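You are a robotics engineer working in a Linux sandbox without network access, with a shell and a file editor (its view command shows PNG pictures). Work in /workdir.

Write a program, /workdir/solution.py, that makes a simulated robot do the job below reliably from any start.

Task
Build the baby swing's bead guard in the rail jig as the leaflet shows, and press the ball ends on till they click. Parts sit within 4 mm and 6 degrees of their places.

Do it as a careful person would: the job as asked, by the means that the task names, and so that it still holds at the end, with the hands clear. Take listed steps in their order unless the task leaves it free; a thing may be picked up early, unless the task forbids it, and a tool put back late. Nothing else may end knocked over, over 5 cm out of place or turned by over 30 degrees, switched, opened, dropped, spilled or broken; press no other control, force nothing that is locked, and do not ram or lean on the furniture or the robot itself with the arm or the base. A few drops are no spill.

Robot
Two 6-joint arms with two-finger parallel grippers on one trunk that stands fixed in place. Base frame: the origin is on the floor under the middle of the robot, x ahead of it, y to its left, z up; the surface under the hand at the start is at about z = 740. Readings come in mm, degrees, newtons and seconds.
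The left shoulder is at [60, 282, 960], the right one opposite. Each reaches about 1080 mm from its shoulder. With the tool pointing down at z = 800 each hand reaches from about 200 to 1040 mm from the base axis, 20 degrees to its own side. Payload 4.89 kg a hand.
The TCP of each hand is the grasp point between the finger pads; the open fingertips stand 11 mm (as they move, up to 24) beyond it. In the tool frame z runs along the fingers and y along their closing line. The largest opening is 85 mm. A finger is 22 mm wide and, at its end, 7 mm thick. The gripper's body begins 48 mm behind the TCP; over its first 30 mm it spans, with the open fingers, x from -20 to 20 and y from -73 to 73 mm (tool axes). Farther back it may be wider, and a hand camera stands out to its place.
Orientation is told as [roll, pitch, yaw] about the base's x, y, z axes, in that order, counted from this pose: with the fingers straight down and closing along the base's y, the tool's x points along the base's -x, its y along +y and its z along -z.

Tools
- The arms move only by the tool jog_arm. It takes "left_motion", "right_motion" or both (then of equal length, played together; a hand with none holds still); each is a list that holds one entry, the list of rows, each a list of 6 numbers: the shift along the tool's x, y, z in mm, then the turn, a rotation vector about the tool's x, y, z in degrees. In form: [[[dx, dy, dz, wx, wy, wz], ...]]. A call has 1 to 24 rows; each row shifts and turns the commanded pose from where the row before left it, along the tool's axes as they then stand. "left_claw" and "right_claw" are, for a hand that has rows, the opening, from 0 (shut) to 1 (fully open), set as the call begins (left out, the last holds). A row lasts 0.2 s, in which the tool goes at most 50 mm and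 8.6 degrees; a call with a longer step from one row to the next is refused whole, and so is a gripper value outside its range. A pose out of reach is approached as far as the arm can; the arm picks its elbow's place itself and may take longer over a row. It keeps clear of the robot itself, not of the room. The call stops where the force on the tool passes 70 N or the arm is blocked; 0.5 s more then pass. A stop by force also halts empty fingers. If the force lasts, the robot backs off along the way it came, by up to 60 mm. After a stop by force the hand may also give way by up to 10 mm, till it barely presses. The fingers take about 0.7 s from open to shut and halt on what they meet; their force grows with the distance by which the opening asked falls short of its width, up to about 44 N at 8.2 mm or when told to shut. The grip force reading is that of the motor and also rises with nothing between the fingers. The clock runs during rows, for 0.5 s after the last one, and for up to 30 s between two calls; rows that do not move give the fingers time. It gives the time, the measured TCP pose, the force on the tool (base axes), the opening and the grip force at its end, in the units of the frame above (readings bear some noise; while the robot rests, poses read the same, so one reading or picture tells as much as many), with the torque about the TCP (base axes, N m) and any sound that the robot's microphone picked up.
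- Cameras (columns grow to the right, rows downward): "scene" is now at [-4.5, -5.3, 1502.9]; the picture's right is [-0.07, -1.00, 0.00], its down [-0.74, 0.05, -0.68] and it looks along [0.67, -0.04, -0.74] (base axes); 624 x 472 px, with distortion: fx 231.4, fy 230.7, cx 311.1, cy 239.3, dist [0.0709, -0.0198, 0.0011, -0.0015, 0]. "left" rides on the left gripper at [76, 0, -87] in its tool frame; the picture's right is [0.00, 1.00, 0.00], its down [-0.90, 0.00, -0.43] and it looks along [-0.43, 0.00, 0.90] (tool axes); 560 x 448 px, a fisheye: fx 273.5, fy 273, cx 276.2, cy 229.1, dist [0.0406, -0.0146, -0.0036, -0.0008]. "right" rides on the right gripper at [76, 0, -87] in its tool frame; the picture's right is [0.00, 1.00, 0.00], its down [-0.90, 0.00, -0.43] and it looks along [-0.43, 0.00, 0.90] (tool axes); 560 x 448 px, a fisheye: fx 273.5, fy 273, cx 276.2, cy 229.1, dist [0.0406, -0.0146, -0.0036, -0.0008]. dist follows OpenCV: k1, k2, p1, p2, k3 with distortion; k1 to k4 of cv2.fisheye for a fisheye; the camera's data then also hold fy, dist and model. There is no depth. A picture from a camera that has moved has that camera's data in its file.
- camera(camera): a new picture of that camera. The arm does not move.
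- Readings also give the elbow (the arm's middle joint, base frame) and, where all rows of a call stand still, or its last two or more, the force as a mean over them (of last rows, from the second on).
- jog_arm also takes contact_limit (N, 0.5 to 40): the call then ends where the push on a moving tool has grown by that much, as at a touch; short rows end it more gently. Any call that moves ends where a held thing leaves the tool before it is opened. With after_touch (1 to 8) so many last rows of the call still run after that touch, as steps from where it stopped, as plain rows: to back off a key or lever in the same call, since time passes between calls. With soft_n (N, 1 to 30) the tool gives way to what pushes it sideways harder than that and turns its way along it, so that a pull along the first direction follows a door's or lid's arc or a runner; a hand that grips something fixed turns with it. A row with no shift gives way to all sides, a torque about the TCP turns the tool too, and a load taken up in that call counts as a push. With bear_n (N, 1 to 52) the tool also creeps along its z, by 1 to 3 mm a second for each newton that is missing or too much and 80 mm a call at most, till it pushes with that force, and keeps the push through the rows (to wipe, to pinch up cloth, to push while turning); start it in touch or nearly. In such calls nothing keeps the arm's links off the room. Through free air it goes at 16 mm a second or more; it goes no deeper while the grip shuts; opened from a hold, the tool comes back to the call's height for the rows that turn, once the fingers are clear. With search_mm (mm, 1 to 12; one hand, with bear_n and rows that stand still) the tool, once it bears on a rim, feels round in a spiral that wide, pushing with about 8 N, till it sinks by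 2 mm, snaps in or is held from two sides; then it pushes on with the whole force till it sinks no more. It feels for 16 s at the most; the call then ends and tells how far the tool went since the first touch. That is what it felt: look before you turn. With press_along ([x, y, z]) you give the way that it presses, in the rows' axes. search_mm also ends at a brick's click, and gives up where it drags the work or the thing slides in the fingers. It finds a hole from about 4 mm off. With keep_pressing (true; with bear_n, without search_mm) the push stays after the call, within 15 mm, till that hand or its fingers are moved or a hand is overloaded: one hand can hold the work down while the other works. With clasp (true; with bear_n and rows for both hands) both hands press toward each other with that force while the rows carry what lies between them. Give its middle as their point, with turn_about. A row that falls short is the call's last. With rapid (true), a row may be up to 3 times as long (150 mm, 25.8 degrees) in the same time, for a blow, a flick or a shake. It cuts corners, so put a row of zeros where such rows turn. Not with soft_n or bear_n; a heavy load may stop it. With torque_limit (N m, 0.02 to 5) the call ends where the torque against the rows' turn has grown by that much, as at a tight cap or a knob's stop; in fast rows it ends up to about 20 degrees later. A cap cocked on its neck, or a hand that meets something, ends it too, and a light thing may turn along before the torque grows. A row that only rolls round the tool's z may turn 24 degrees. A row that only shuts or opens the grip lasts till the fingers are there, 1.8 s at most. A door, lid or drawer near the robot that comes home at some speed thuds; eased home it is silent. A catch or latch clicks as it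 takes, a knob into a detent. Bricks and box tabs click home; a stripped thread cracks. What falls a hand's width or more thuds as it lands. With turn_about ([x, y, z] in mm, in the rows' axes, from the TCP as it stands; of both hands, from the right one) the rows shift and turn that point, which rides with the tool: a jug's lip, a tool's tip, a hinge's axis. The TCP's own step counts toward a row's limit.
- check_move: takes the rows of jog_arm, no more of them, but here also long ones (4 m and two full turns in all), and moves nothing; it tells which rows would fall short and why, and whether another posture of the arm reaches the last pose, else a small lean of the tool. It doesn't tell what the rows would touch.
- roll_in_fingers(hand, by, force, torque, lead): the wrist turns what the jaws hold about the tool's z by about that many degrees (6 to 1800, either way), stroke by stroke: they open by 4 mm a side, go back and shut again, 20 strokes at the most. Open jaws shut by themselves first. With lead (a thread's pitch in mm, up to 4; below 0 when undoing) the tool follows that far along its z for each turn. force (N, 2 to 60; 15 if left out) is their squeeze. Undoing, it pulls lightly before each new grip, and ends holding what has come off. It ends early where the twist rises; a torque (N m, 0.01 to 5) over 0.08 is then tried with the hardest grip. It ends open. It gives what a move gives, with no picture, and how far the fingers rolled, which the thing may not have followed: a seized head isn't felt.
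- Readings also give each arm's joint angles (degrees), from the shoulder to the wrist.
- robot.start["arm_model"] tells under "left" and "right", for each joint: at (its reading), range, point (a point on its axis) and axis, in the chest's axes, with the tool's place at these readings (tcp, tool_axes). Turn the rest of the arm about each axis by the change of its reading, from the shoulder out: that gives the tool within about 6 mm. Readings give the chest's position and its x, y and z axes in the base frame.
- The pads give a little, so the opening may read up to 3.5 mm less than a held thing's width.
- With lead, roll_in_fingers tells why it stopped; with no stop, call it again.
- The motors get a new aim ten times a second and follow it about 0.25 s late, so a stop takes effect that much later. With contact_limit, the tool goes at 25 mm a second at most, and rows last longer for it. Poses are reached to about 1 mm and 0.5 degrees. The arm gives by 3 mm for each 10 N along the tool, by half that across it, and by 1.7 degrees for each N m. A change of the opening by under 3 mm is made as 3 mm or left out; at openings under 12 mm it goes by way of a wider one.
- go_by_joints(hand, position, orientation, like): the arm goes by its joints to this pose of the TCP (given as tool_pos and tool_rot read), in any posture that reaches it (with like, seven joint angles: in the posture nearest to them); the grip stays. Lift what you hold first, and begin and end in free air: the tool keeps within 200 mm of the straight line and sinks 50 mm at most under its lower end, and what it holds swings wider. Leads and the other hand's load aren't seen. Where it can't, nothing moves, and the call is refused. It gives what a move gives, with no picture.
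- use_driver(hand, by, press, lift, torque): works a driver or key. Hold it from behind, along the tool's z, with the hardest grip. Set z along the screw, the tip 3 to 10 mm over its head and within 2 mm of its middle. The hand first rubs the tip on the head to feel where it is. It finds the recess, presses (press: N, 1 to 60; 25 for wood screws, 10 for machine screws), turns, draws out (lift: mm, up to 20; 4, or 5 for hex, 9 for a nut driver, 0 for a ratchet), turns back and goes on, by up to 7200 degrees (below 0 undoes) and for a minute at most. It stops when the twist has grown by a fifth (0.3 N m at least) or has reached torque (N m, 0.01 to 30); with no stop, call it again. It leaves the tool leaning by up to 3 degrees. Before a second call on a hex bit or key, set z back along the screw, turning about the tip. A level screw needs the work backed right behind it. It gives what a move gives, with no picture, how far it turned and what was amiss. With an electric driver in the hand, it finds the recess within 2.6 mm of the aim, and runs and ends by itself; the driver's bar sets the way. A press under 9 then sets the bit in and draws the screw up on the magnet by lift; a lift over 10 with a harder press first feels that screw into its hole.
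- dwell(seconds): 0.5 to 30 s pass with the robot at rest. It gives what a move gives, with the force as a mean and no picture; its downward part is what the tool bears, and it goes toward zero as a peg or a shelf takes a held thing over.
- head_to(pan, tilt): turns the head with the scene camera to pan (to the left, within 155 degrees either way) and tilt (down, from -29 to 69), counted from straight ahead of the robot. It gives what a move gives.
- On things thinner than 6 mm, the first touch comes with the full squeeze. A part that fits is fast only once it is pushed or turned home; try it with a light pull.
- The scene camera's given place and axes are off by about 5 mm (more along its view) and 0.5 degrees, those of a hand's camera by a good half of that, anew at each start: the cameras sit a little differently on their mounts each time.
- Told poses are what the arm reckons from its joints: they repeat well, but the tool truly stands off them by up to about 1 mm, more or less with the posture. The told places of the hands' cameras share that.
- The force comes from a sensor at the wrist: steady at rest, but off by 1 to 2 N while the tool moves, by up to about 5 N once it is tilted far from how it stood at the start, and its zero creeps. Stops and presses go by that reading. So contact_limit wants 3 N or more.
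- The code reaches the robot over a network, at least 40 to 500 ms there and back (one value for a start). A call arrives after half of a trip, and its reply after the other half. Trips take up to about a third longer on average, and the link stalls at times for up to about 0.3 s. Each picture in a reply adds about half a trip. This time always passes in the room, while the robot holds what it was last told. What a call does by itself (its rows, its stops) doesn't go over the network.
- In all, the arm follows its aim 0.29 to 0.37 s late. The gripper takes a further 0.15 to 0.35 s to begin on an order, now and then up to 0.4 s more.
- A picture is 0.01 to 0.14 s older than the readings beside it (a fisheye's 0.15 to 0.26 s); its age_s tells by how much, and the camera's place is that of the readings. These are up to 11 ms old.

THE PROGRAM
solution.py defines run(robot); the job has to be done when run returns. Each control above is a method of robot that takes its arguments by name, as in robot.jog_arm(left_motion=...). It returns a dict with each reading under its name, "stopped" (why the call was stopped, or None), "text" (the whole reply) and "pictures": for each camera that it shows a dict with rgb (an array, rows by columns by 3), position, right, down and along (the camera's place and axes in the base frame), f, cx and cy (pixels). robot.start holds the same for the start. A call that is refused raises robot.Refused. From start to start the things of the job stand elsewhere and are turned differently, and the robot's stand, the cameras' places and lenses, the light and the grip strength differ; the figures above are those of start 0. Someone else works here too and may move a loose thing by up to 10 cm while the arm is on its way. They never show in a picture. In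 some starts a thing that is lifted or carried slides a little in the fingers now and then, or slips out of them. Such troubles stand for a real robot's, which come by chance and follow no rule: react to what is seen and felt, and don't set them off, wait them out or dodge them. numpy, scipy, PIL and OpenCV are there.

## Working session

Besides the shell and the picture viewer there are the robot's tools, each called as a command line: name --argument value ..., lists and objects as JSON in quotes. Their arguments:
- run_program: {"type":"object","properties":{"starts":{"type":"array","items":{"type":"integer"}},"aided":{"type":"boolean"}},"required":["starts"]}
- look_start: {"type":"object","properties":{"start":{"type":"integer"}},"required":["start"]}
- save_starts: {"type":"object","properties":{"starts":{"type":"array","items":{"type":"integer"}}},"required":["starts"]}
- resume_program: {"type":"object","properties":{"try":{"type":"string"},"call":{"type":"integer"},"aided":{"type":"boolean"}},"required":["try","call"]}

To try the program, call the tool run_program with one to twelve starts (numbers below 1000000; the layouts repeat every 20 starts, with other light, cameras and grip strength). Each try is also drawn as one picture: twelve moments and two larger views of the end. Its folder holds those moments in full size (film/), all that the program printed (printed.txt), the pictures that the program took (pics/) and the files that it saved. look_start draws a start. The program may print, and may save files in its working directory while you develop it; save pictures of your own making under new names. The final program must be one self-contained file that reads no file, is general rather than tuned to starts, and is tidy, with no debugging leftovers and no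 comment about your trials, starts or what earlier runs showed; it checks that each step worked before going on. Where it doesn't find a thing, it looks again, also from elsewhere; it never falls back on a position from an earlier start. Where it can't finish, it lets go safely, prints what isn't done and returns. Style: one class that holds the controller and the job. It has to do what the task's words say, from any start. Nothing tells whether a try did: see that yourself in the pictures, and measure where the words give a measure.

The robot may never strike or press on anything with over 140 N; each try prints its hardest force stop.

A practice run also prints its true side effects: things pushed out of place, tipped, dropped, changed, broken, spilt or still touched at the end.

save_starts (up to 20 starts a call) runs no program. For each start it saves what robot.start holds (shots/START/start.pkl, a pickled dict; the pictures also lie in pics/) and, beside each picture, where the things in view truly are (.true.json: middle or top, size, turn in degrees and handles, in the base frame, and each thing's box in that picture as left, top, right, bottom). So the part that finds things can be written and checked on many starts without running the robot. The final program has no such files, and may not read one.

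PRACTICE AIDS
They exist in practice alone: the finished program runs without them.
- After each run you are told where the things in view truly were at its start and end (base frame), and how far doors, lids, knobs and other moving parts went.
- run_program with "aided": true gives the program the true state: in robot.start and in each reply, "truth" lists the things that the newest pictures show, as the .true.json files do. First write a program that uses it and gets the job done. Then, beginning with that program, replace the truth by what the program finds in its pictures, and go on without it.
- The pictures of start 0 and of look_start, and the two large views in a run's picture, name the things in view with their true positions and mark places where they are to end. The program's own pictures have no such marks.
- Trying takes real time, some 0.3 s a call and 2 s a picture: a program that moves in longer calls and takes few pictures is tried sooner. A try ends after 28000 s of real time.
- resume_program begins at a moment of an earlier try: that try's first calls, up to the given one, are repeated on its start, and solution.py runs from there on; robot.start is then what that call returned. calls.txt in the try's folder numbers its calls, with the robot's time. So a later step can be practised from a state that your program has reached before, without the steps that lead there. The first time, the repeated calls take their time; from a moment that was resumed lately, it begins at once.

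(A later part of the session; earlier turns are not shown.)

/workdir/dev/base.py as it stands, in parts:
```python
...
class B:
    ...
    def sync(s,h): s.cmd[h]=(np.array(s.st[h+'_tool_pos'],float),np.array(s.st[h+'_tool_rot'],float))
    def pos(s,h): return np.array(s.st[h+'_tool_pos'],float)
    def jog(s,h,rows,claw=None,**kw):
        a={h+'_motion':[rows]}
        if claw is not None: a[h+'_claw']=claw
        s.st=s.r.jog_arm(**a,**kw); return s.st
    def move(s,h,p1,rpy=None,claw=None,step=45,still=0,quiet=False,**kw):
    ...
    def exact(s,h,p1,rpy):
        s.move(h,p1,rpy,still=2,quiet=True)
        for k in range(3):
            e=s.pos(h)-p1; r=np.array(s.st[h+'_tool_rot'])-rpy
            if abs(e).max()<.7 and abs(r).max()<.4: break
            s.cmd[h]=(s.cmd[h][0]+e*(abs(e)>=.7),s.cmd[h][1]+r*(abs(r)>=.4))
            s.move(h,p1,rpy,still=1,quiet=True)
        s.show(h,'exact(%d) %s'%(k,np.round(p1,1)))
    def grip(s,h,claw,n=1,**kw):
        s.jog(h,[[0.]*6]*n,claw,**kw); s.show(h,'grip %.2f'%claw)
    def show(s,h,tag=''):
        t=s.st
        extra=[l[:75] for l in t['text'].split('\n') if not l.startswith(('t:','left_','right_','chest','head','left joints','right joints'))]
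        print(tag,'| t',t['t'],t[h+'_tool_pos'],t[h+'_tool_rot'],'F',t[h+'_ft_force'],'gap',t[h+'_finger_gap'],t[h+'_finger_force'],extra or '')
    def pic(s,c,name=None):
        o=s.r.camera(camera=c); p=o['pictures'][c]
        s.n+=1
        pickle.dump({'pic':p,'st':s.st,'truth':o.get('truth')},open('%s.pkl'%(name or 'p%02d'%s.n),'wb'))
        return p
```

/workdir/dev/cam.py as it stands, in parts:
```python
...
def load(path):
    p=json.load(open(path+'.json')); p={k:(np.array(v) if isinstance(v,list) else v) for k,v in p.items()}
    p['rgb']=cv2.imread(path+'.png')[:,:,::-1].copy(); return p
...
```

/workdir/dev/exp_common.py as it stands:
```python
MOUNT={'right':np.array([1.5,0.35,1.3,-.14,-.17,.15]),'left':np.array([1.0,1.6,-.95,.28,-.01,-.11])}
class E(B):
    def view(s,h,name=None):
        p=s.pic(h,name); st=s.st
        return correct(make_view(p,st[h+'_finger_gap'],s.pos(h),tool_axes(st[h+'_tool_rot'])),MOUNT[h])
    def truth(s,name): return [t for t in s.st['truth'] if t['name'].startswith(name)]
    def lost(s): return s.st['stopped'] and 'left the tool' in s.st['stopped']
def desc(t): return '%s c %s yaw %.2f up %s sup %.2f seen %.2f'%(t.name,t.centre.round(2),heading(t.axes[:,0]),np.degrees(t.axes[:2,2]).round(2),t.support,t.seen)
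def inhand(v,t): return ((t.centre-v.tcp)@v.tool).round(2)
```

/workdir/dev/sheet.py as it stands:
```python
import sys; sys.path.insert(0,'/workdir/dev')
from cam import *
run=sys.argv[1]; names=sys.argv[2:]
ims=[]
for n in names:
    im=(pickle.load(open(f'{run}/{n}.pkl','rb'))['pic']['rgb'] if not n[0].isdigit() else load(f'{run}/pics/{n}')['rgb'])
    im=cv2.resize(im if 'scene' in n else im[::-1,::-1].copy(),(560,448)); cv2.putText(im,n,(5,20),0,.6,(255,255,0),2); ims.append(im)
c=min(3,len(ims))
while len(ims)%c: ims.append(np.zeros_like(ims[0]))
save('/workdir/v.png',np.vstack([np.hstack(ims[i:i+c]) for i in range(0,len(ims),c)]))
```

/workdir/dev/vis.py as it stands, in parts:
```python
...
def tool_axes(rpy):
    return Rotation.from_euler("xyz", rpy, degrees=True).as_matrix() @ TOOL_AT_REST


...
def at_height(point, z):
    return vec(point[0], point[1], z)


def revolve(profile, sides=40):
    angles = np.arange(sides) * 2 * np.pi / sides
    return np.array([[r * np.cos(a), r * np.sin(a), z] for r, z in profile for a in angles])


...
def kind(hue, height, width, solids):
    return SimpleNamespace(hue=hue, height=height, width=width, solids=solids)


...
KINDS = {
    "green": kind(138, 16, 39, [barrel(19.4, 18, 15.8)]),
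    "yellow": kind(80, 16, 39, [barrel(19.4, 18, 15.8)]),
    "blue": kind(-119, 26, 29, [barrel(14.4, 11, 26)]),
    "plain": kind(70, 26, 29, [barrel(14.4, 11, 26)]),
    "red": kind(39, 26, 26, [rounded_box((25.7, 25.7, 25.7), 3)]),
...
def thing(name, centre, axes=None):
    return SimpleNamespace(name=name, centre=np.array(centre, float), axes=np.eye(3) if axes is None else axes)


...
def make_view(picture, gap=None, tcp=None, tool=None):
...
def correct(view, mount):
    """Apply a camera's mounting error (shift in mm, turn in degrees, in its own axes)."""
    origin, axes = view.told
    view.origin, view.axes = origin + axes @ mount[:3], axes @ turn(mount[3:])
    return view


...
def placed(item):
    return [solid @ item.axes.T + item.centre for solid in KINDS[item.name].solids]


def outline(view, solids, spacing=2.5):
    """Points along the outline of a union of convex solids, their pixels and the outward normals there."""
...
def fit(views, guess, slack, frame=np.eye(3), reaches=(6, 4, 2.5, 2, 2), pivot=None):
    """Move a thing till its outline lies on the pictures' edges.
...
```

View /workdir/v.png

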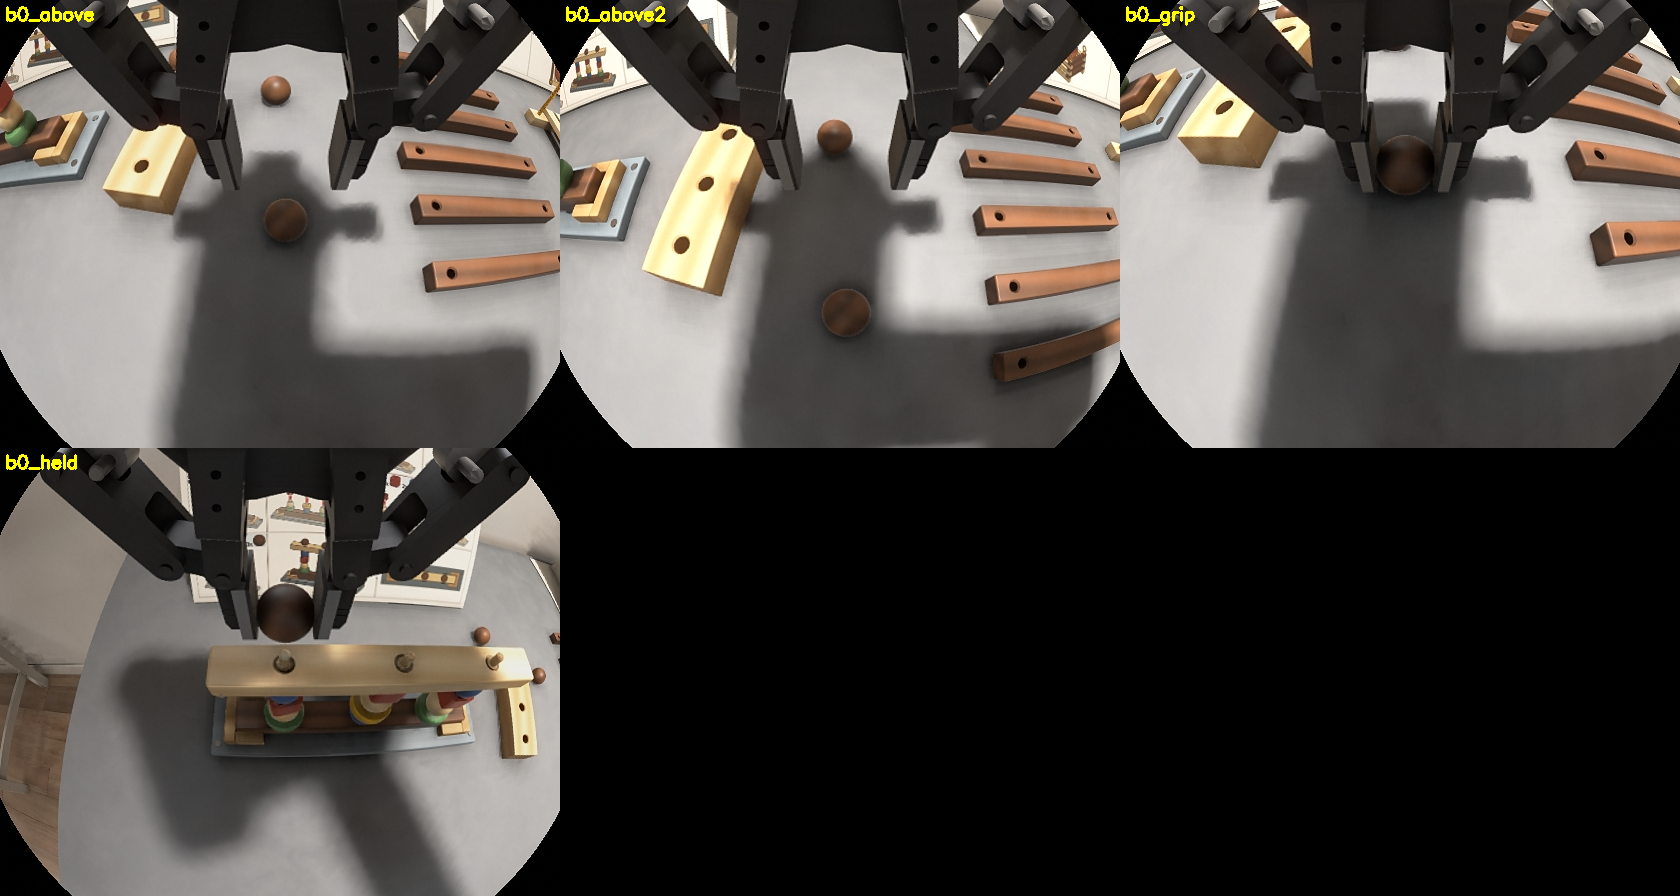

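```bash
cd /workdir; cat runs/011_start0/printed.txt | cut -c1-200 | head -45; cat > dev/ballfit.py <<'EOF'
import sys,pickle; sys.path.insert(0,'/workdir/dev')
from vis import *
import vis
M=np.array([1.5,0.35,1.3,-.14,-.17,.15])
def V(n):
    d=pickle.load(open(f'/workdir/runs/011_start0/{n}.pkl','rb')); st=d['st']
    return correct(make_view(d['pic'],st['right_finger_gap'],np.array(st['right_tool_pos']),tool_axes(st['right_tool_rot'])),M)
vs=[V(n) for n in('b0_above','b0_above2','b0_grip')]
for r in(13,13.5,14,14.5,15):
    KINDS['ball'].solids=[revolve([(r*np.cos(a),r*np.sin(a)) for a in np.radians(np.arange(-60,91,10))])]
    t=fit(vs[:2],thing('ball',[665,-361,752]),[10,10,10,0,0,0],reaches=(10,6,4,2,2,2))
    g=fit(vs[2:],t,[3,3,0,0,0,0])
    print(r,t.centre.round(2),round(t.support,2),g.centre.round(2),round(g.support,2),((g.centre-vs[2].tcp)@vs[2].tool).round(2))
EOF
python dev/ballfit.py
```

```text
--- ball 0
ball c [ 665.21 -360.98  751.  ] yaw 0.00 up [0. 0.] sup 0.48 seen 1.00
ball c [ 665.33 -360.93  753.82] yaw 0.00 up [0. 0.] sup 0.63 seen 1.00
exact(1) [ 665.3 -360.9  800. ] | t 436.6 [664.8, -361.3, 799.4] [0.3, 0.0, 0.1] F [-1.0, 0.5, 0.1] gap 42.4 0.0 
grip 0.00 | t 439.8 [664.4, -360.9, 767.0] [0.3, 0.0, 0.1] F [-0.5, -0.6, 0.1] gap 27.5 43.6 
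ball c [ 662.99 -360.51  753.82] yaw 0.00 up [0. 0.] sup 0.50 seen 0.65 [ 1.4   0.33 13.18]
ball c [746.39  58.79 949.67] yaw 0.00 up [0. 0.] sup 0.85 seen 0.66 [ 2.91  0.04 10.33]
pale rail c [750.09 -21.03 882.  ] yaw 90.20 up [0. 0.] sup 0.91 seen 0.93
exact(1) [751.7  59.2 937. ] | t 447.5 [752.0, 59.0, 936.9] [0.3, 0.0, 0.1] F [-0.1, -0.1, 0.7] gap 27.5 43.5 
move [751.7  59.2 934. ] | t 448.8 [752.3, 59.0, 933.9] [0.3, 0.0, 0.1] F [-0.2, 0.4, 0.4] gap 27.5 44.0 
move [751.7  59.2 933. ] | t 450.1 [752.1, 59.3, 933.0] [0.3, 0.0, 0.1] F [0.1, 0.4, 0.7] gap 27.5 43.3 
move [751.7  59.2 932. ] | t 451.4 [752.0, 59.1, 931.7] [0.3, 0.0, 0.1] F [0.1, 0.8, 0.6] gap 27.5 43.1 
move [751.7  59.2 931. ] | t 452.7 [752.0, 59.2, 930.9] [0.3, 0.0, 0.1] F [0.0, 0.4, 0.6] gap 27.5 43.9 
move [751.7  59.2 930. ] | t 454.0 [752.0, 59.2, 930.5] [0.3, 0.0, 0.1] F [-0.1, 0.5, 2.4] gap 27.5 44.0 
move [751.7  59.2 929. ] | t 455.3 [752.0, 59.3, 930.4] [0.3, 0.0, 0.1] F [0.0, 0.7, 4.9] gap 27.5 43.6 
move [751.7  59.2 928. ] | t 456.6 [752.0, 59.5, 930.3] [0.3, -0.1, 0.1] F [-0.2, 0.5, 6.6] gap 27.5 43.9 
move [751.7  59.2 927. ] | t 457.9 [752.2, 59.6, 930.2] [0.3, -0.1, 0.1] F [-0.2, 0.5, 8.3] gap 27.5 44.1 
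move [751.7  59.2 926. ] | t 459.2 [752.2, 59.7, 930.2] [0.3, -0.1, 0.1] F [-0.2, 0.6, 8.2] gap 27.5 43.3 
move [751.7  59.2 925. ] | t 460.5 [752.4, 59.9, 930.1] [0.4, -0.1, 0.1] F [-0.3, 0.6, 10.2] gap 27.5 43.8 
move [751.7  59.2 924. ] | t 461.8 [752.7, 60.0, 930.0] [0.4, -0.2, 0.1] F [-0.2, 0.6, 11.8] gap 27.5 43.8 
move [751.7  59.2 923. ] | t 463.1 [752.1, 59.5, 926.8] [0.4, -0.1, 0.1] F [-0.1, -0.2, 8.5] gap 27.5 44.3 
move [751.7  59.2 922. ] | t 464.4 [752.2, 59.9, 926.0] [0.4, 0.0, 0.1] F [-0.6, -0.3, 8.6] gap 27.5 44.0 
move [751.7  59.2 921. ] | t 465.8 [752.4, 59.5, 925.5] [0.4, -0.1, 0.1] F [-0.1, -0.1, 9.3] gap 27.5 43.9 
move [751.7  59.2 920. ] | t 467.1 [752.7, 59.7, 924.2] [0.4, -0.1, 0.1] F [-0.5, 0.3, 9.3] gap 27.5 43.8 
move [751.7  59.2 919. ] | t 468.4 [752.7, 59.7, 924.1] [0.3, -0.1, 0.1] F [-0.6, 0.2, 9.3] gap 27.5 43.7 
move [751.7  59.2 918. ] | t 469.7 [751.8, 59.9, 923.9] [0.4, -0.1, 0.1] F [0.0, 0.7, 10.7] gap 27.5 43.4 
move [751.7  59.2 917. ] | t 471.0 [752.5, 59.4, 921.2] [0.3, -0.1, 0.1] F [-0.5, -0.1, 8.9] gap 27.5 44.2 
move [751.7  59.2 916. ] | t 472.3 [752.8, 59.5, 921.1] [0.3, -0.1, 0.1] F [-0.4, -0.2, 9.7] gap 27.5 43.5 
move [751.7  59.2 915. ] | t 473.6 [752.3, 59.7, 921.1] [0.4, -0.2, 0.1] F [0.0, 0.3, 11.1] gap 27.5 43.9 
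move [751.7  59.2 914. ] | t 474.9 [753.0, 59.9, 920.9] [0.4, -0.2, 0.1] F [-0.4, -0.1, 12.8] gap 27.5 43.9 
move [751.7  59.2 913. ] | t 476.2 [752.7, 60.0, 921.0] [0.4, -0.3, 0.1] F [0.0, -0.3, 14.8] gap 27.5 43.6 
Traceback (most recent call last):
  File "solution.py", line 344, in run
    b.move(h,at_height(P,z),still=2)
    ~~~~~~^^^^^^^^^^^^^^^^^^^^^^^^^^
  File "solution.py", line 290, in move
    if not kw and np.linalg.norm(s.pos(h)-p1)>8: raise RuntimeError('not there '+s.st['text'])
                                                 ^^^^^^^^^^^^^^^^^^^^^^^^^^^^^^^^^^^^^^^^^^^^^
RuntimeError: not there t: 476.2
left_tool_pos: [550.2, 450.7, 1050.2]
left_tool_rot: [-0.1, 0.0, -0.2]
13 [ 665.33 -360.94  753.81] 0.61 [ 663.   -360.5   753.81] 0.5 [ 1.4   0.33 13.19]
13.5 [ 665.94 -360.95  751.61] 0.68 [ 664.89 -360.56  751.61] 0.62 [-0.49  0.26 15.4 ]
14 [ 666.53 -360.98  749.4 ] 0.93 [ 666.84 -360.57  749.4 ] 0.82 [-2.44  0.24 17.6 ]
14.5 [ 667.06 -361.01  747.26] 0.78 [ 668.59 -360.68  747.26] 0.98 [-4.19  0.1  19.74]
15 [ 667.74 -361.02  744.89] 0.49 [ 670.4  -360.79  744.89] 0.92 [-6.000e+00 -2.000e-02  2.211e+01]
```

```bash
cd /workdir; cat >> dev/ballfit.py <<'EOF'
print()
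for r in(13.8,14,14.2):
  for lat in(-60,-40):
    KINDS['ball'].solids=[revolve([(r*np.cos(a),r*np.sin(a)) for a in np.radians(np.arange(lat,91,5))])]
    t=fit(vs[:2],thing('ball',[666,-361,750]),[10,10,10,0,0,0],reaches=(10,6,4,2,2,2))
    g=fit(vs[2:],t,[3,3,3,0,0,0])
    v=V('b0_held'); h=fit([v],thing('ball',v.tcp+v.tool@[-2,0,17]),[3,3,3,0,0,0])
    print(r,lat,t.centre.round(2),round(t.support,2),g.centre.round(2),round(g.support,2),((g.centre-vs[2].tcp)@vs[2].tool).round(2),((h.centre-v.tcp)@v.tool).round(2),round(h.support,2))
import cv2
ims=[]
for v,it in zip(vs+[v],[t,t,g,h]):
    _,uv,_=outline(v,placed(it)); c=uv.mean(0).astype(int)
    im=cv2.resize(np.clip(v.rgb*2,0,255).astype(np.uint8)[c[1]-45:c[1]+45,c[0]-45:c[0]+45],None,fx=5,fy=5,interpolation=cv2.INTER_CUBIC)
    for p in uv: cv2.circle(im,tuple(((p-c+45.5)*5).astype(int)),1,(0,255,0),-1)
    ims.append(im)
cv2.imwrite('/workdir/v.png',np.hstack(ims)[:,:,::-1])
EOF
python dev/ballfit.py | tail -6
```

```text
13.8 -60 [ 666.36 -360.98  750.22] 0.91 [ 664.78 -360.64  752.4 ] 0.98 [-0.38  0.18 14.6 ] [-1.52 -0.07 16.26] 0.87
13.8 -40 [ 666.36 -360.98  750.2 ] 0.9 [ 664.75 -360.64  752.43] 0.98 [-0.35  0.18 14.57] [-1.51 -0.06 16.25] 0.87
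14 -60 [ 666.54 -360.99  749.32] 0.92 [ 665.82 -360.66  751.  ] 0.98 [-1.43  0.16 16.  ] [-2.55 -0.09 17.63] 0.85
14 -40 [ 666.54 -360.98  749.35] 0.92 [ 665.83 -360.65  750.99] 0.98 [-1.43  0.16 16.01] [-2.55 -0.1  17.63] 0.85
14.2 -60 [ 666.69 -361.    748.57] 0.92 [ 666.89 -360.67  749.57] 0.98 [-2.49  0.13 17.43] [-3.58 -0.12 19.01] 0.85
14.2 -40 [ 666.69 -361.    748.57] 0.92 [ 666.86 -360.67  749.61] 0.98 [-2.46  0.13 17.39] [-3.58 -0.12 19.01] 0.85
```

View /workdir/v.png

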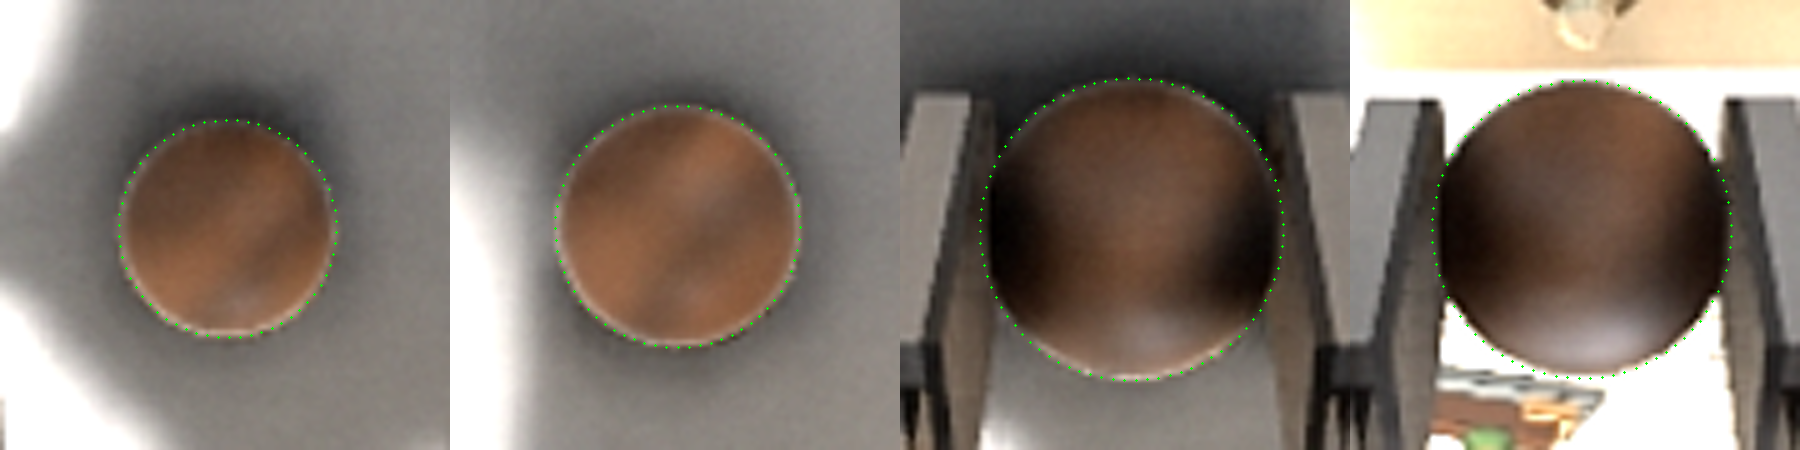

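```bash
cd /workdir; python - <<'EOF'
s=open('dev/vis.py').read()
old=[l for l in s.split('\n') if l.startswith('    "ball"')][0]
s=s.replace(old,'    "ball": kind(50, 21, 28, [revolve([(13.9 * np.cos(a), 13.9 * np.sin(a)) for a in np.radians(range(-50, 91, 7))])]),')
open('dev/vis.py','w').write(s)
EOF
cat dev/vis.py dev/base.py dev/exp_common.py > solution.py; cat >> solution.py <<'EOF'
def run(robot):
    b=E(robot); h='right'
    S=[np.array([750.3,59.2,904]),np.array([750,-20.8,904]),np.array([750,-100.7,904])]
    for n,(xy,k,off) in enumerate([((666,-361),0,(0,0)),((795,-353),1,(0,0)),((848,-235),2,(0,2.5))]):
        print('--- ball',n)
        t=thing('ball',[*xy,750.5])
        b.move(h,[*xy,965],(0,0,0),claw=.5,quiet=True)
        b.move(h,[*xy,825],still=2,quiet=True)
        v=b.view(h,'b%d_above'%n); t=fit([v],t,[10,10,0,0,0,0],reaches=(14,10,6,4,2,2)); print(desc(t))
        b.exact(h,at_height(t.centre,800),(0,0,0))
        b.move(h,at_height(t.centre,767),step=20,quiet=True)
        b.grip(h,0)
        v=b.view(h,'b%d_grip'%n); t=fit([v],t,[3,3,0,0,0,0]); print(desc(t),inhand(v,t))
        c=inhand(v,t)
        b.move(h,at_height(t.centre,960),quiet=True)
        if b.lost(): print('LOST',b.st['text']); return
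        b.move(h,at_height(S[k],960),(0,0,0),still=2,quiet=True)
        if b.lost(): print('LOST',b.st['text']); return
        v=b.view(h,'b%d_held'%n); t=fit([v],thing('ball',v.tcp+v.tool@c),[3,1,3,0,0,0],frame=v.tool); print(desc(t),inhand(v,t))
        P=S[k]-v.tool@c*[1,1,0]+[*off,0]
        b.exact(h,at_height(P,935),(0,0,0))
        keys=set(b.st)
        if n==0:
            for z in range(931,895,-2):
                b.move(h,at_height(P,z),still=2,rapid=False)
                if set(b.st)-keys: print(set(b.st)-keys)
                if b.st[h+'_ft_force'][2]>36: break
        else:
            b.move(h,at_height(P,915),contact_limit=4)
            for f in (8,14,20,26,32):
                b.jog(h,[[0.]*6]*5,bear_n=f); b.show(h,'bear %d'%f)
                if set(b.st)-keys: print({k:b.st[k] for k in set(b.st)-keys})
            b.sync(h)
        v=b.view(h,'b%d_low'%n); t=fit([v],thing('ball',v.tcp+v.tool@c),[3,1,5,0,0,0],frame=v.tool); print(desc(t),inhand(v,t))
        b.move(h,at_height(P,b.pos(h)[2]+1),still=2)
        b.move(h,at_height(P,b.pos(h)[2]+2),still=2)
        b.grip(h,.5,2)
        b.move(h,at_height(b.cmd[h][0],965),quiet=True,still=2)
        v=b.view(h,'b%d_done'%n); t=fit([v],thing('ball',S[k]),[1,1,5,0,0,0]); print(desc(t))
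EOF
```

```text
(no output)
```

resume_program --try "runs/010_start0" --call 290

```text
start 0: the program crashed; ended at 509 s after 61 calls; force stops 0; side effects: none; picture: runs/012_start0/film.png
truly, at the start (base frame, mm): dark bottom rail middle [673.0, 24.0, 753.0], turned -93.0 degrees; green disc bead middle [661.0, -177.0, 748.0], turned 57.0 degrees; blue barrel bead middle [637.0, -304.0, 753.0], turned -110.0 degrees; green disc bead middle [476.0, 209.0, 748.0], turned 24.0 degrees; plain barrel bead middle [753.0, 257.0, 753.0], turned 1.0 degrees; yellow disc bead middle [607.0, 173.0, 748.0], turned 5.0 degrees; plain barrel bead middle [593.0, 86.0, 753.0], turned 28.0 degrees; red cube bead middle [854.0, 127.0, 753.0], turned 47.0 degrees; plain barrel bead middle [780.0, 208.0, 753.0], turned 65.0 degrees; red cube bead middle [883.0, 245.0, 753.0], turned 68.0 degrees; blue barrel bead middle [612.0, 15.0, 753.0], turned -100.0 degrees; red cube bead middle [689.0, 200.0, 753.0], turned 93.0 degrees; blue barrel bead middle [552.0, -268.0, 753.0], turned 64.0 degrees; pale top rail middle [861.0, -54.0, 750.0], turned -88.0 degrees; guard spindle middle [700.0, -259.0, 821.0], turned -99.0 degrees; guard spindle middle [745.0, -266.0, 821.0], turned -99.0 degrees
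truly, at the end (base frame, mm): dark bottom rail middle [749.0, -20.0, 765.0], turned -90.0 degrees; green disc bead middle [749.0, -100.0, 786.0], turned 55.0 degrees; blue barrel bead middle [750.0, 60.0, 859.0], turned -111.0 degrees; green disc bead middle [750.0, 60.0, 786.0], turned 25.0 degrees; plain barrel bead middle [750.0, 60.0, 807.0], turned 3.0 degrees; yellow disc bead middle [750.0, -20.0, 812.0], turned 15.0 degrees; plain barrel bead middle [749.0, -99.0, 807.0], turned 37.0 degrees; red cube bead middle [750.0, 60.0, 833.0], turned 104.0 degrees; plain barrel bead middle [750.0, -20.0, 833.0], turned 63.0 degrees; red cube bead middle [751.0, -20.0, 859.0], turned 90.0 degrees; blue barrel bead middle [749.0, -20.0, 791.0], turned -102.0 degrees; red cube bead middle [750.0, -100.0, 833.0], turned 90.0 degrees; blue barrel bead middle [751.0, -100.0, 859.0], turned 64.0 degrees; pale top rail middle [751.0, -20.0, 882.0], turned -90.0 degrees; guard spindle middle [750.0, 60.0, 830.0], turned -102.0 degrees; guard spindle middle [750.0, -20.0, 830.0], turned -78.0 degrees
 0.1, 1.9] gap 27.2 44.2 ['stopped in row 1 (right hand): the force on the tool changed by as much as ']
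bear 8 | t 495.1 [750.8, -21.7, 920.4] [0.4, -0.2, 0.1] F [-0.8, 0.5, 8.0] gap 27.2 43.8 
bear 14 | t 496.9 [751.0, -21.6, 920.2] [0.4, -0.4, 0.1] F [-0.6, 0.8, 13.8] gap 27.2 43.6 
bear 20 | t 498.6 [751.1, -21.2, 919.2] [0.5, -0.6, 0.1] F [-0.6, 0.6, 20.7] gap 27.2 43.2 ['heard: snap']
{'heard': 'snap'}
bear 26 | t 500.3 [751.7, -21.7, 918.3] [0.5, -0.8, 0.1] F [-0.1, 0.2, 24.2] gap 27.2 43.8 
bear 32 | t 502.0 [751.8, -21.5, 915.6] [0.3, -0.7, 0.1] F [-1.6, 0.7, 31.2] gap 27.2 43.8 
ball c [751.53 -21.15 902.88] yaw 0.00 up [0. 0.] sup 0.73 seen 0.60 [ 0.43  0.28 12.72]
move [750.6 -21.1 916.6] | t 503.4 [751.4, -21.2, 915.6] [0.2, -0.8, 0.1] F [-0.6, -0.8, 29.4] gap 27.2 43.6 
move [750.6 -21.1 917.6] | t 504.8 [751.0, -21.2, 915.4] [0.3, -0.9, 0.1] F [-0.2, 0.5, 27.2] gap 27.2 43.4 
grip 0.50 | t 507.1 [751.4, -21.3, 915.8] [0.3, -0.8, 0.1] F [-1.3, 0.2, 0.5] gap 42.9 0.0 
Traceback (most recent call last):
  File "solution.py", line 356, in run
    b.move(h,at_height(b.cmd[h][0],965),quiet=True,still=2)
    ~~~~~~^^^^^^^^^^^^^^^^^^^^^^^^^^^^^^^^^^^^^^^^^^^^^^^^^
  File "solution.py", line 290, in move
    if not kw and np.linalg.norm(s.pos(h)-p1)>8: raise RuntimeError('not there '+s.st['text'])
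                                                 ^^^^^^^^^^^^^^^^^^^^^^^^^^^^^^^^^^^^^^^^^^^^^
RuntimeError: not there t: 508.6
left_tool_pos: [550.3, 450.4, 1050.2]
left_tool_rot: [-0.1, 0.0, -0.2]
left_ft_force: [0.3, -0.5, 0.2]
left_mean force: [0.31, -0.59, 0.33]
left_moment: [0.08, 0.04, 0.0]
left_finger_gap: 38.1
left_finger_force: 0.0
left_joint angles: [-19.4, -1.1, 0.0, 104.7, 103.6, 89.9, -19.6]
left_elbow: [55.2, 411.0, 1384.9]
right_tool_pos: [750.0, -21.2, 947.3]
right_tool_rot: [-0.1, 0.2, 0.1]
right_ft_force: [-0.9, 0.3, -0.2]
right_mean force: [-1.0, 0.17, 0.23]
right_moment: [-0.06, -0.1, 0.0]
right_finger_gap: 42.9
right_finger_force: 0.0
right_joint angles: [20.4, 45.1, 0.0, 55.3, 100.2, 90.0, 20.3]
right_elbow: [340.0, -308.9, 1259.9]
right joints allow a turn about the tool's z of: [150.0, -190.0]
chest position: [-0.1, 0.0, 960.0]
chest axes: [[1.0, 0.0, 0.0], [0.0, 1.0, 0.0], [0.0, 0.0, 1.0]]
head pan, tilt: [-3.8, 47.5]
```

```bash
cd /workdir; cut -c1-200 runs/012_start0/printed.txt | head -50; python dev/sheet.py runs/012_start0 b0_held b0_low b0_done b1_held b1_low
```

```text
--- ball 0
ball c [ 665.89 -361.28  750.5 ] yaw 0.00 up [0. 0.] sup 0.98 seen 1.00
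exact(1) [ 665.9 -361.3  800. ] | t 434.7 [666.0, -360.9, 800.1] [-0.2, -0.1, 0.1] F [-0.5, 0.6, 0.2] gap 42.4 0.0 
grip 0.00 | t 437.7 [665.5, -361.1, 766.8] [0.2, 0.0, 0.1] F [-0.5, 0.5, 0.6] gap 27.5 43.9 
ball c [ 665.9 -360.8  750.5] yaw 0.00 up [0. 0.] sup 0.94 seen 0.63 [-0.4   0.24 16.3 ]
ball c [750.14  59.48 943.57] yaw 0.00 up [0. 0.] sup 0.92 seen 0.64 [-0.54 -0.18 16.83]
exact(2) [749.9  58.9 935. ] | t 446.3 [750.1, 59.3, 934.9] [0.2, 0.0, 0.1] F [-0.5, 0.1, 0.5] gap 27.5 43.5 
move [749.9  58.9 931. ] | t 447.6 [750.3, 59.2, 930.8] [0.2, -0.1, 0.1] F [-0.3, 0.1, 0.3] gap 27.5 43.9 
{'left_mean force', 'right_mean force'}
move [749.9  58.9 929. ] | t 448.9 [750.3, 59.4, 928.8] [0.2, -0.1, 0.1] F [-0.4, 0.8, 0.1] gap 27.5 43.9 
{'left_mean force', 'right_mean force'}
move [749.9  58.9 927. ] | t 450.2 [750.2, 59.4, 926.8] [0.2, 0.0, 0.1] F [-0.3, 0.1, 0.7] gap 27.5 43.4 
{'left_mean force', 'right_mean force'}
move [749.9  58.9 925. ] | t 451.5 [750.3, 59.2, 925.0] [0.2, 0.0, 0.1] F [-0.3, 0.3, 0.8] gap 27.5 43.8 
{'left_mean force', 'right_mean force'}
move [749.9  58.9 923. ] | t 452.9 [750.0, 58.8, 922.9] [0.2, -0.1, 0.1] F [0.0, 0.3, 0.6] gap 27.5 43.9 
{'left_mean force', 'right_mean force'}
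move [749.9  58.9 921. ] | t 454.2 [750.1, 58.9, 920.9] [0.2, -0.1, 0.1] F [-0.1, 0.1, 0.3] gap 27.5 43.6 
{'left_mean force', 'right_mean force'}
move [749.9  58.9 919. ] | t 455.4 [750.1, 59.0, 920.6] [0.3, -0.1, 0.1] F [0.0, 0.0, 3.3] gap 27.5 43.9 
{'left_mean force', 'right_mean force'}
move [749.9  58.9 917. ] | t 456.8 [750.4, 59.2, 920.2] [0.3, -0.1, 0.1] F [-0.4, 0.0, 7.3] gap 27.5 43.8 
{'left_mean force', 'right_mean force'}
move [749.9  58.9 915. ] | t 458.0 [750.6, 59.5, 920.2] [0.3, -0.2, 0.1] F [-0.6, 0.0, 8.9] gap 27.5 44.1 
{'left_mean force', 'right_mean force'}
move [749.9  58.9 913. ] | t 459.4 [751.1, 58.9, 920.0] [0.4, -0.3, 0.1] F [-0.4, 0.2, 12.3] gap 27.5 43.8 
{'left_mean force', 'right_mean force'}
move [749.9  58.9 911. ] | t 460.6 [750.9, 59.4, 919.8] [0.4, -0.4, 0.1] F [-0.3, 0.3, 15.2] gap 27.5 44.1 
{'left_mean force', 'right_mean force'}
move [749.9  58.9 909. ] | t 462.0 [751.2, 59.5, 918.8] [0.4, -0.5, 0.1] F [-0.1, -0.2, 18.0] gap 27.5 44.0 ['heard: snap']
{'left_mean force', 'right_mean force', 'heard'}
move [749.9  58.9 907. ] | t 463.2 [751.2, 59.1, 918.7] [0.5, -0.6, 0.1] F [0.0, -0.2, 19.9] gap 27.5 43.8 
{'left_mean force', 'right_mean force'}
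move [749.9  58.9 905. ] | t 464.6 [751.6, 59.5, 918.4] [0.5, -0.7, 0.1] F [-0.2, 0.3, 23.7] gap 27.5 43.9 
{'left_mean force', 'right_mean force'}
move [749.9  58.9 903. ] | t 465.9 [752.2, 59.4, 916.5] [0.5, -0.7, 0.1] F [-0.1, 0.1, 24.3] gap 27.5 43.8 
{'left_mean force', 'right_mean force'}
move [749.9  58.9 901. ] | t 467.2 [751.6, 59.4, 915.5] [0.5, -0.7, 0.1] F [-0.4, 1.1, 26.0] gap 27.5 43.7 
{'left_mean force', 'right_mean force'}
move [749.9  58.9 899. ] | t 468.5 [751.9, 59.4, 915.4] [0.4, -0.7, 0.1] F [-0.9, 0.9, 29.4] gap 27.5 43.7 
{'left_mean force', 'right_mean force'}
move [749.9  58.9 897. ] | t 469.8 [752.1, 59.5, 915.3] [0.4, -0.7, 0.1] F [-1.0, 0.8, 33.2] gap 27.5 44.0 
{'left_mean force', 'right_mean force'}
ball c [752.44  59.7  902.74] yaw 0.00 up [0. 0.] sup 0.65 seen 0.61 [-0.19  0.11 12.57]
move [749.9  58.9 916.3] | t 471.3 [750.8, 59.1, 915.9] [0.3, -0.2, 0.1] F [0.2, 0.8, 0.9] gap 27.5 44.1 
move [749.9  58.9 917.9] | t 472.6 [750.8, 59.3, 917.6] [0.3, -0.1, 0.1] F [-0.1, 0.6, 0.8] gap 27.5 43.8 
grip 0.50 | t 474.1 [750.8, 59.3, 917.6] [0.3, -0.1, 0.1] F [-0.5, 0.4, 0.7] gap 42.9 0.0 
ball c [750.74  59.86 903.4 ] yaw 0.00 up [0. 0.] sup 0.58 seen 1.00
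--- ball 1
ball c [ 797.24 -353.13  750.5 ] yaw 0.00 up [0. 0.] sup 0.98 seen 1.00
```

View /workdir/v.png

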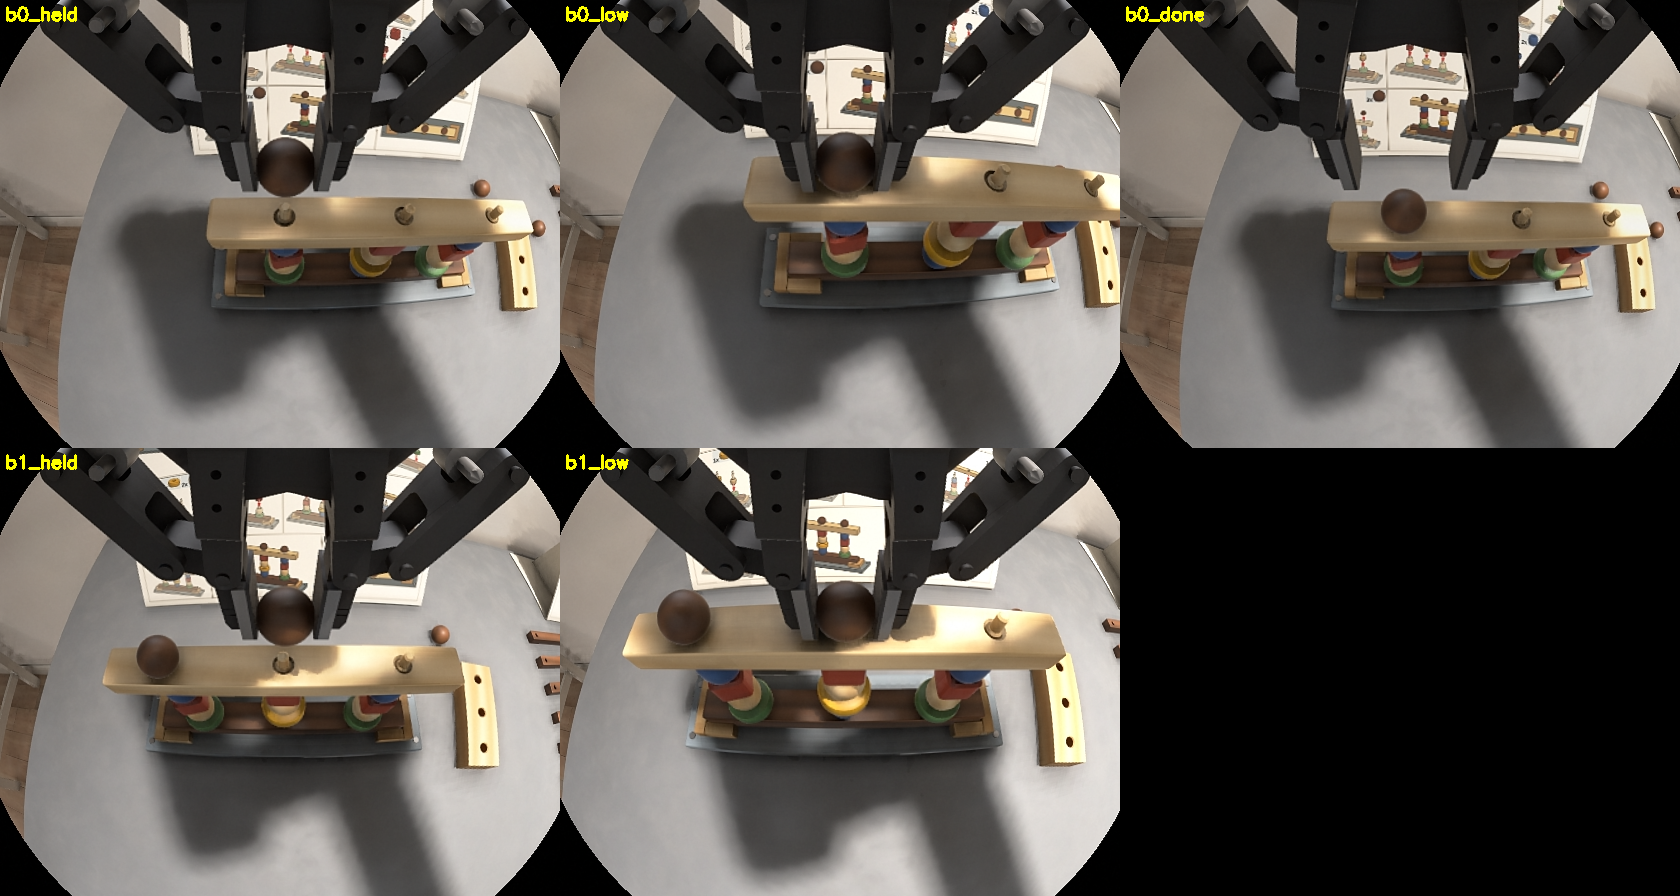

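```bash
cd /workdir; sed -n '/^def run/,$p' runs/008_start0/solution.py | head -70; cat dev/base.py > solution.py; cat >> solution.py <<'EOF'
def run(robot):
    b=B(robot)
    print(b.pos('left'),b.st['left_tool_rot'],b.pos('right'),b.st['right_tool_rot'])
    for h,sg in (('left',1),('right',-1)):
        b.move(h,[*b.pos(h)[:2],1050],(0,0,0),quiet=True)
        b.move(h,[500,sg*480,1050],quiet=True)
    for h,sg in (('left',1),('right',-1)):
        for i,x in enumerate((380,620,860)):
            b.move(h,[x,sg*220,1050],still=2,quiet=True); b.pic(h,'%s%d'%(h,i))
        b.move(h,[500,sg*480,1050],quiet=True)
EOF
```

```text
def run(robot):
    b=E(robot)
    S=[np.array([749.8,59.6,904]),np.array([749.8,-20.4,904]),np.array([749.8,-100.4,904])]
    jobs=[('right','green',(661,-177),2,0,(0,0)),('right','blue',(612,15),1,0,(1.5,0)),('left','green',(476,209),0,0,(0,1.5)),
      ('left','plain',(593,86),2,0,(-2.5,0)),('left','yellow',(607,173),1,0,(0,0)),('left','plain',(753,257),0,0,(0,-2.5)),
      ('left','red',(689,200),2,93,(0,0)),('left','plain',(780,208),1,0,(0,0)),('left','red',(854,127),0,47,(0,0)),
      ('left','red',(883,245),1,68,(0,0)),('right','blue',(637,-304),0,0,(0,0)),('right','blue',(552,-268),2,0,(0,0))]
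    top=[778.]*3; last='right'
    for n,(h,name,xy,k,yaw,off) in enumerate(jobs):
        print('---',n,h,name,k,off)
        if h!=last: b.move(last,[550,450*(1 if last=='left' else -1),1050],(0,0,0),quiet=True)
        last=h; K=KINDS[name]; yaw=wrap(yaw,90)
        t=thing(name,[*xy,740+K.height/2],about_z(yaw))
        b.move(h,[*xy,965],(0,0,yaw),claw=(K.width+16)/85,quiet=True)
        b.move(h,[*xy,825],still=2,quiet=True)
        v=b.view(h,'b%d_above'%n); t=fit([v],t,[10,10,0,0,0,10*(name=='red')],reaches=(10,6,4,2,2)); print(desc(t))
        yaw=heading(t.axes[:,0])
        b.exact(h,at_height(t.centre,800),(0,0,yaw))
        b.move(h,at_height(t.centre,767),step=20,quiet=True)
        b.grip(h,0)
        v=b.view(h,'b%d_grip'%n); t=fit([v],t,[3,3,0,0,0,3*(name=='red')]); print(desc(t),inhand(v,t))
        c=inhand(v,t)
        b.move(h,at_height(t.centre,960),quiet=True)
        if b.lost(): print('LOST',b.st['text']); return
        b.move(h,at_height(S[k],960),(0,0,0),still=2,quiet=True)
        if b.lost(): print('LOST',b.st['text']); return
        v=b.view(h,'b%d_held'%n); t=fit([v],thing(name,v.tcp+v.tool@c),[3,1,3,0,0,0],frame=v.tool); print(desc(t),inhand(v,t))
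        sp=fit([v],thing('spindle',S[k]-[0,0,73.5]),[1,1,0,1,1,0],pivot=S[k]-[0,0,147]); print(desc(sp),(sp.centre+73.5*sp.axes[:,2]).round(1))
        P=S[k]-v.tool@c*[1,1,0]+[*off,0]
        b.exact(h,at_height(P,937),(0,0,0))
        b.move(h,at_height(P,max(862,top[k]+27-2)),contact_limit=6,step=5)
        if b.pos(h)[2]>max(870,top[k]+27+4):
            b.jog(h,[[0]*6]*2,bear_n=8,search_mm=3); b.show(h,'search'); b.sync(h)
        b.pic(h,'b%d_low'%n)
        b.grip(h,(K.width+12)/85,2)
        b.move(h,at_height(b.cmd[h][0],965),quiet=True)
        top[k]+=K.height
        print([ (t['name'][:4],t['centre'],t['tilt']) for t in b.st['truth'] if abs(t['centre'][0]-750)<8 and abs(t['centre'][1]-S[k][1])<8])
    b.pic(h,'end')
```

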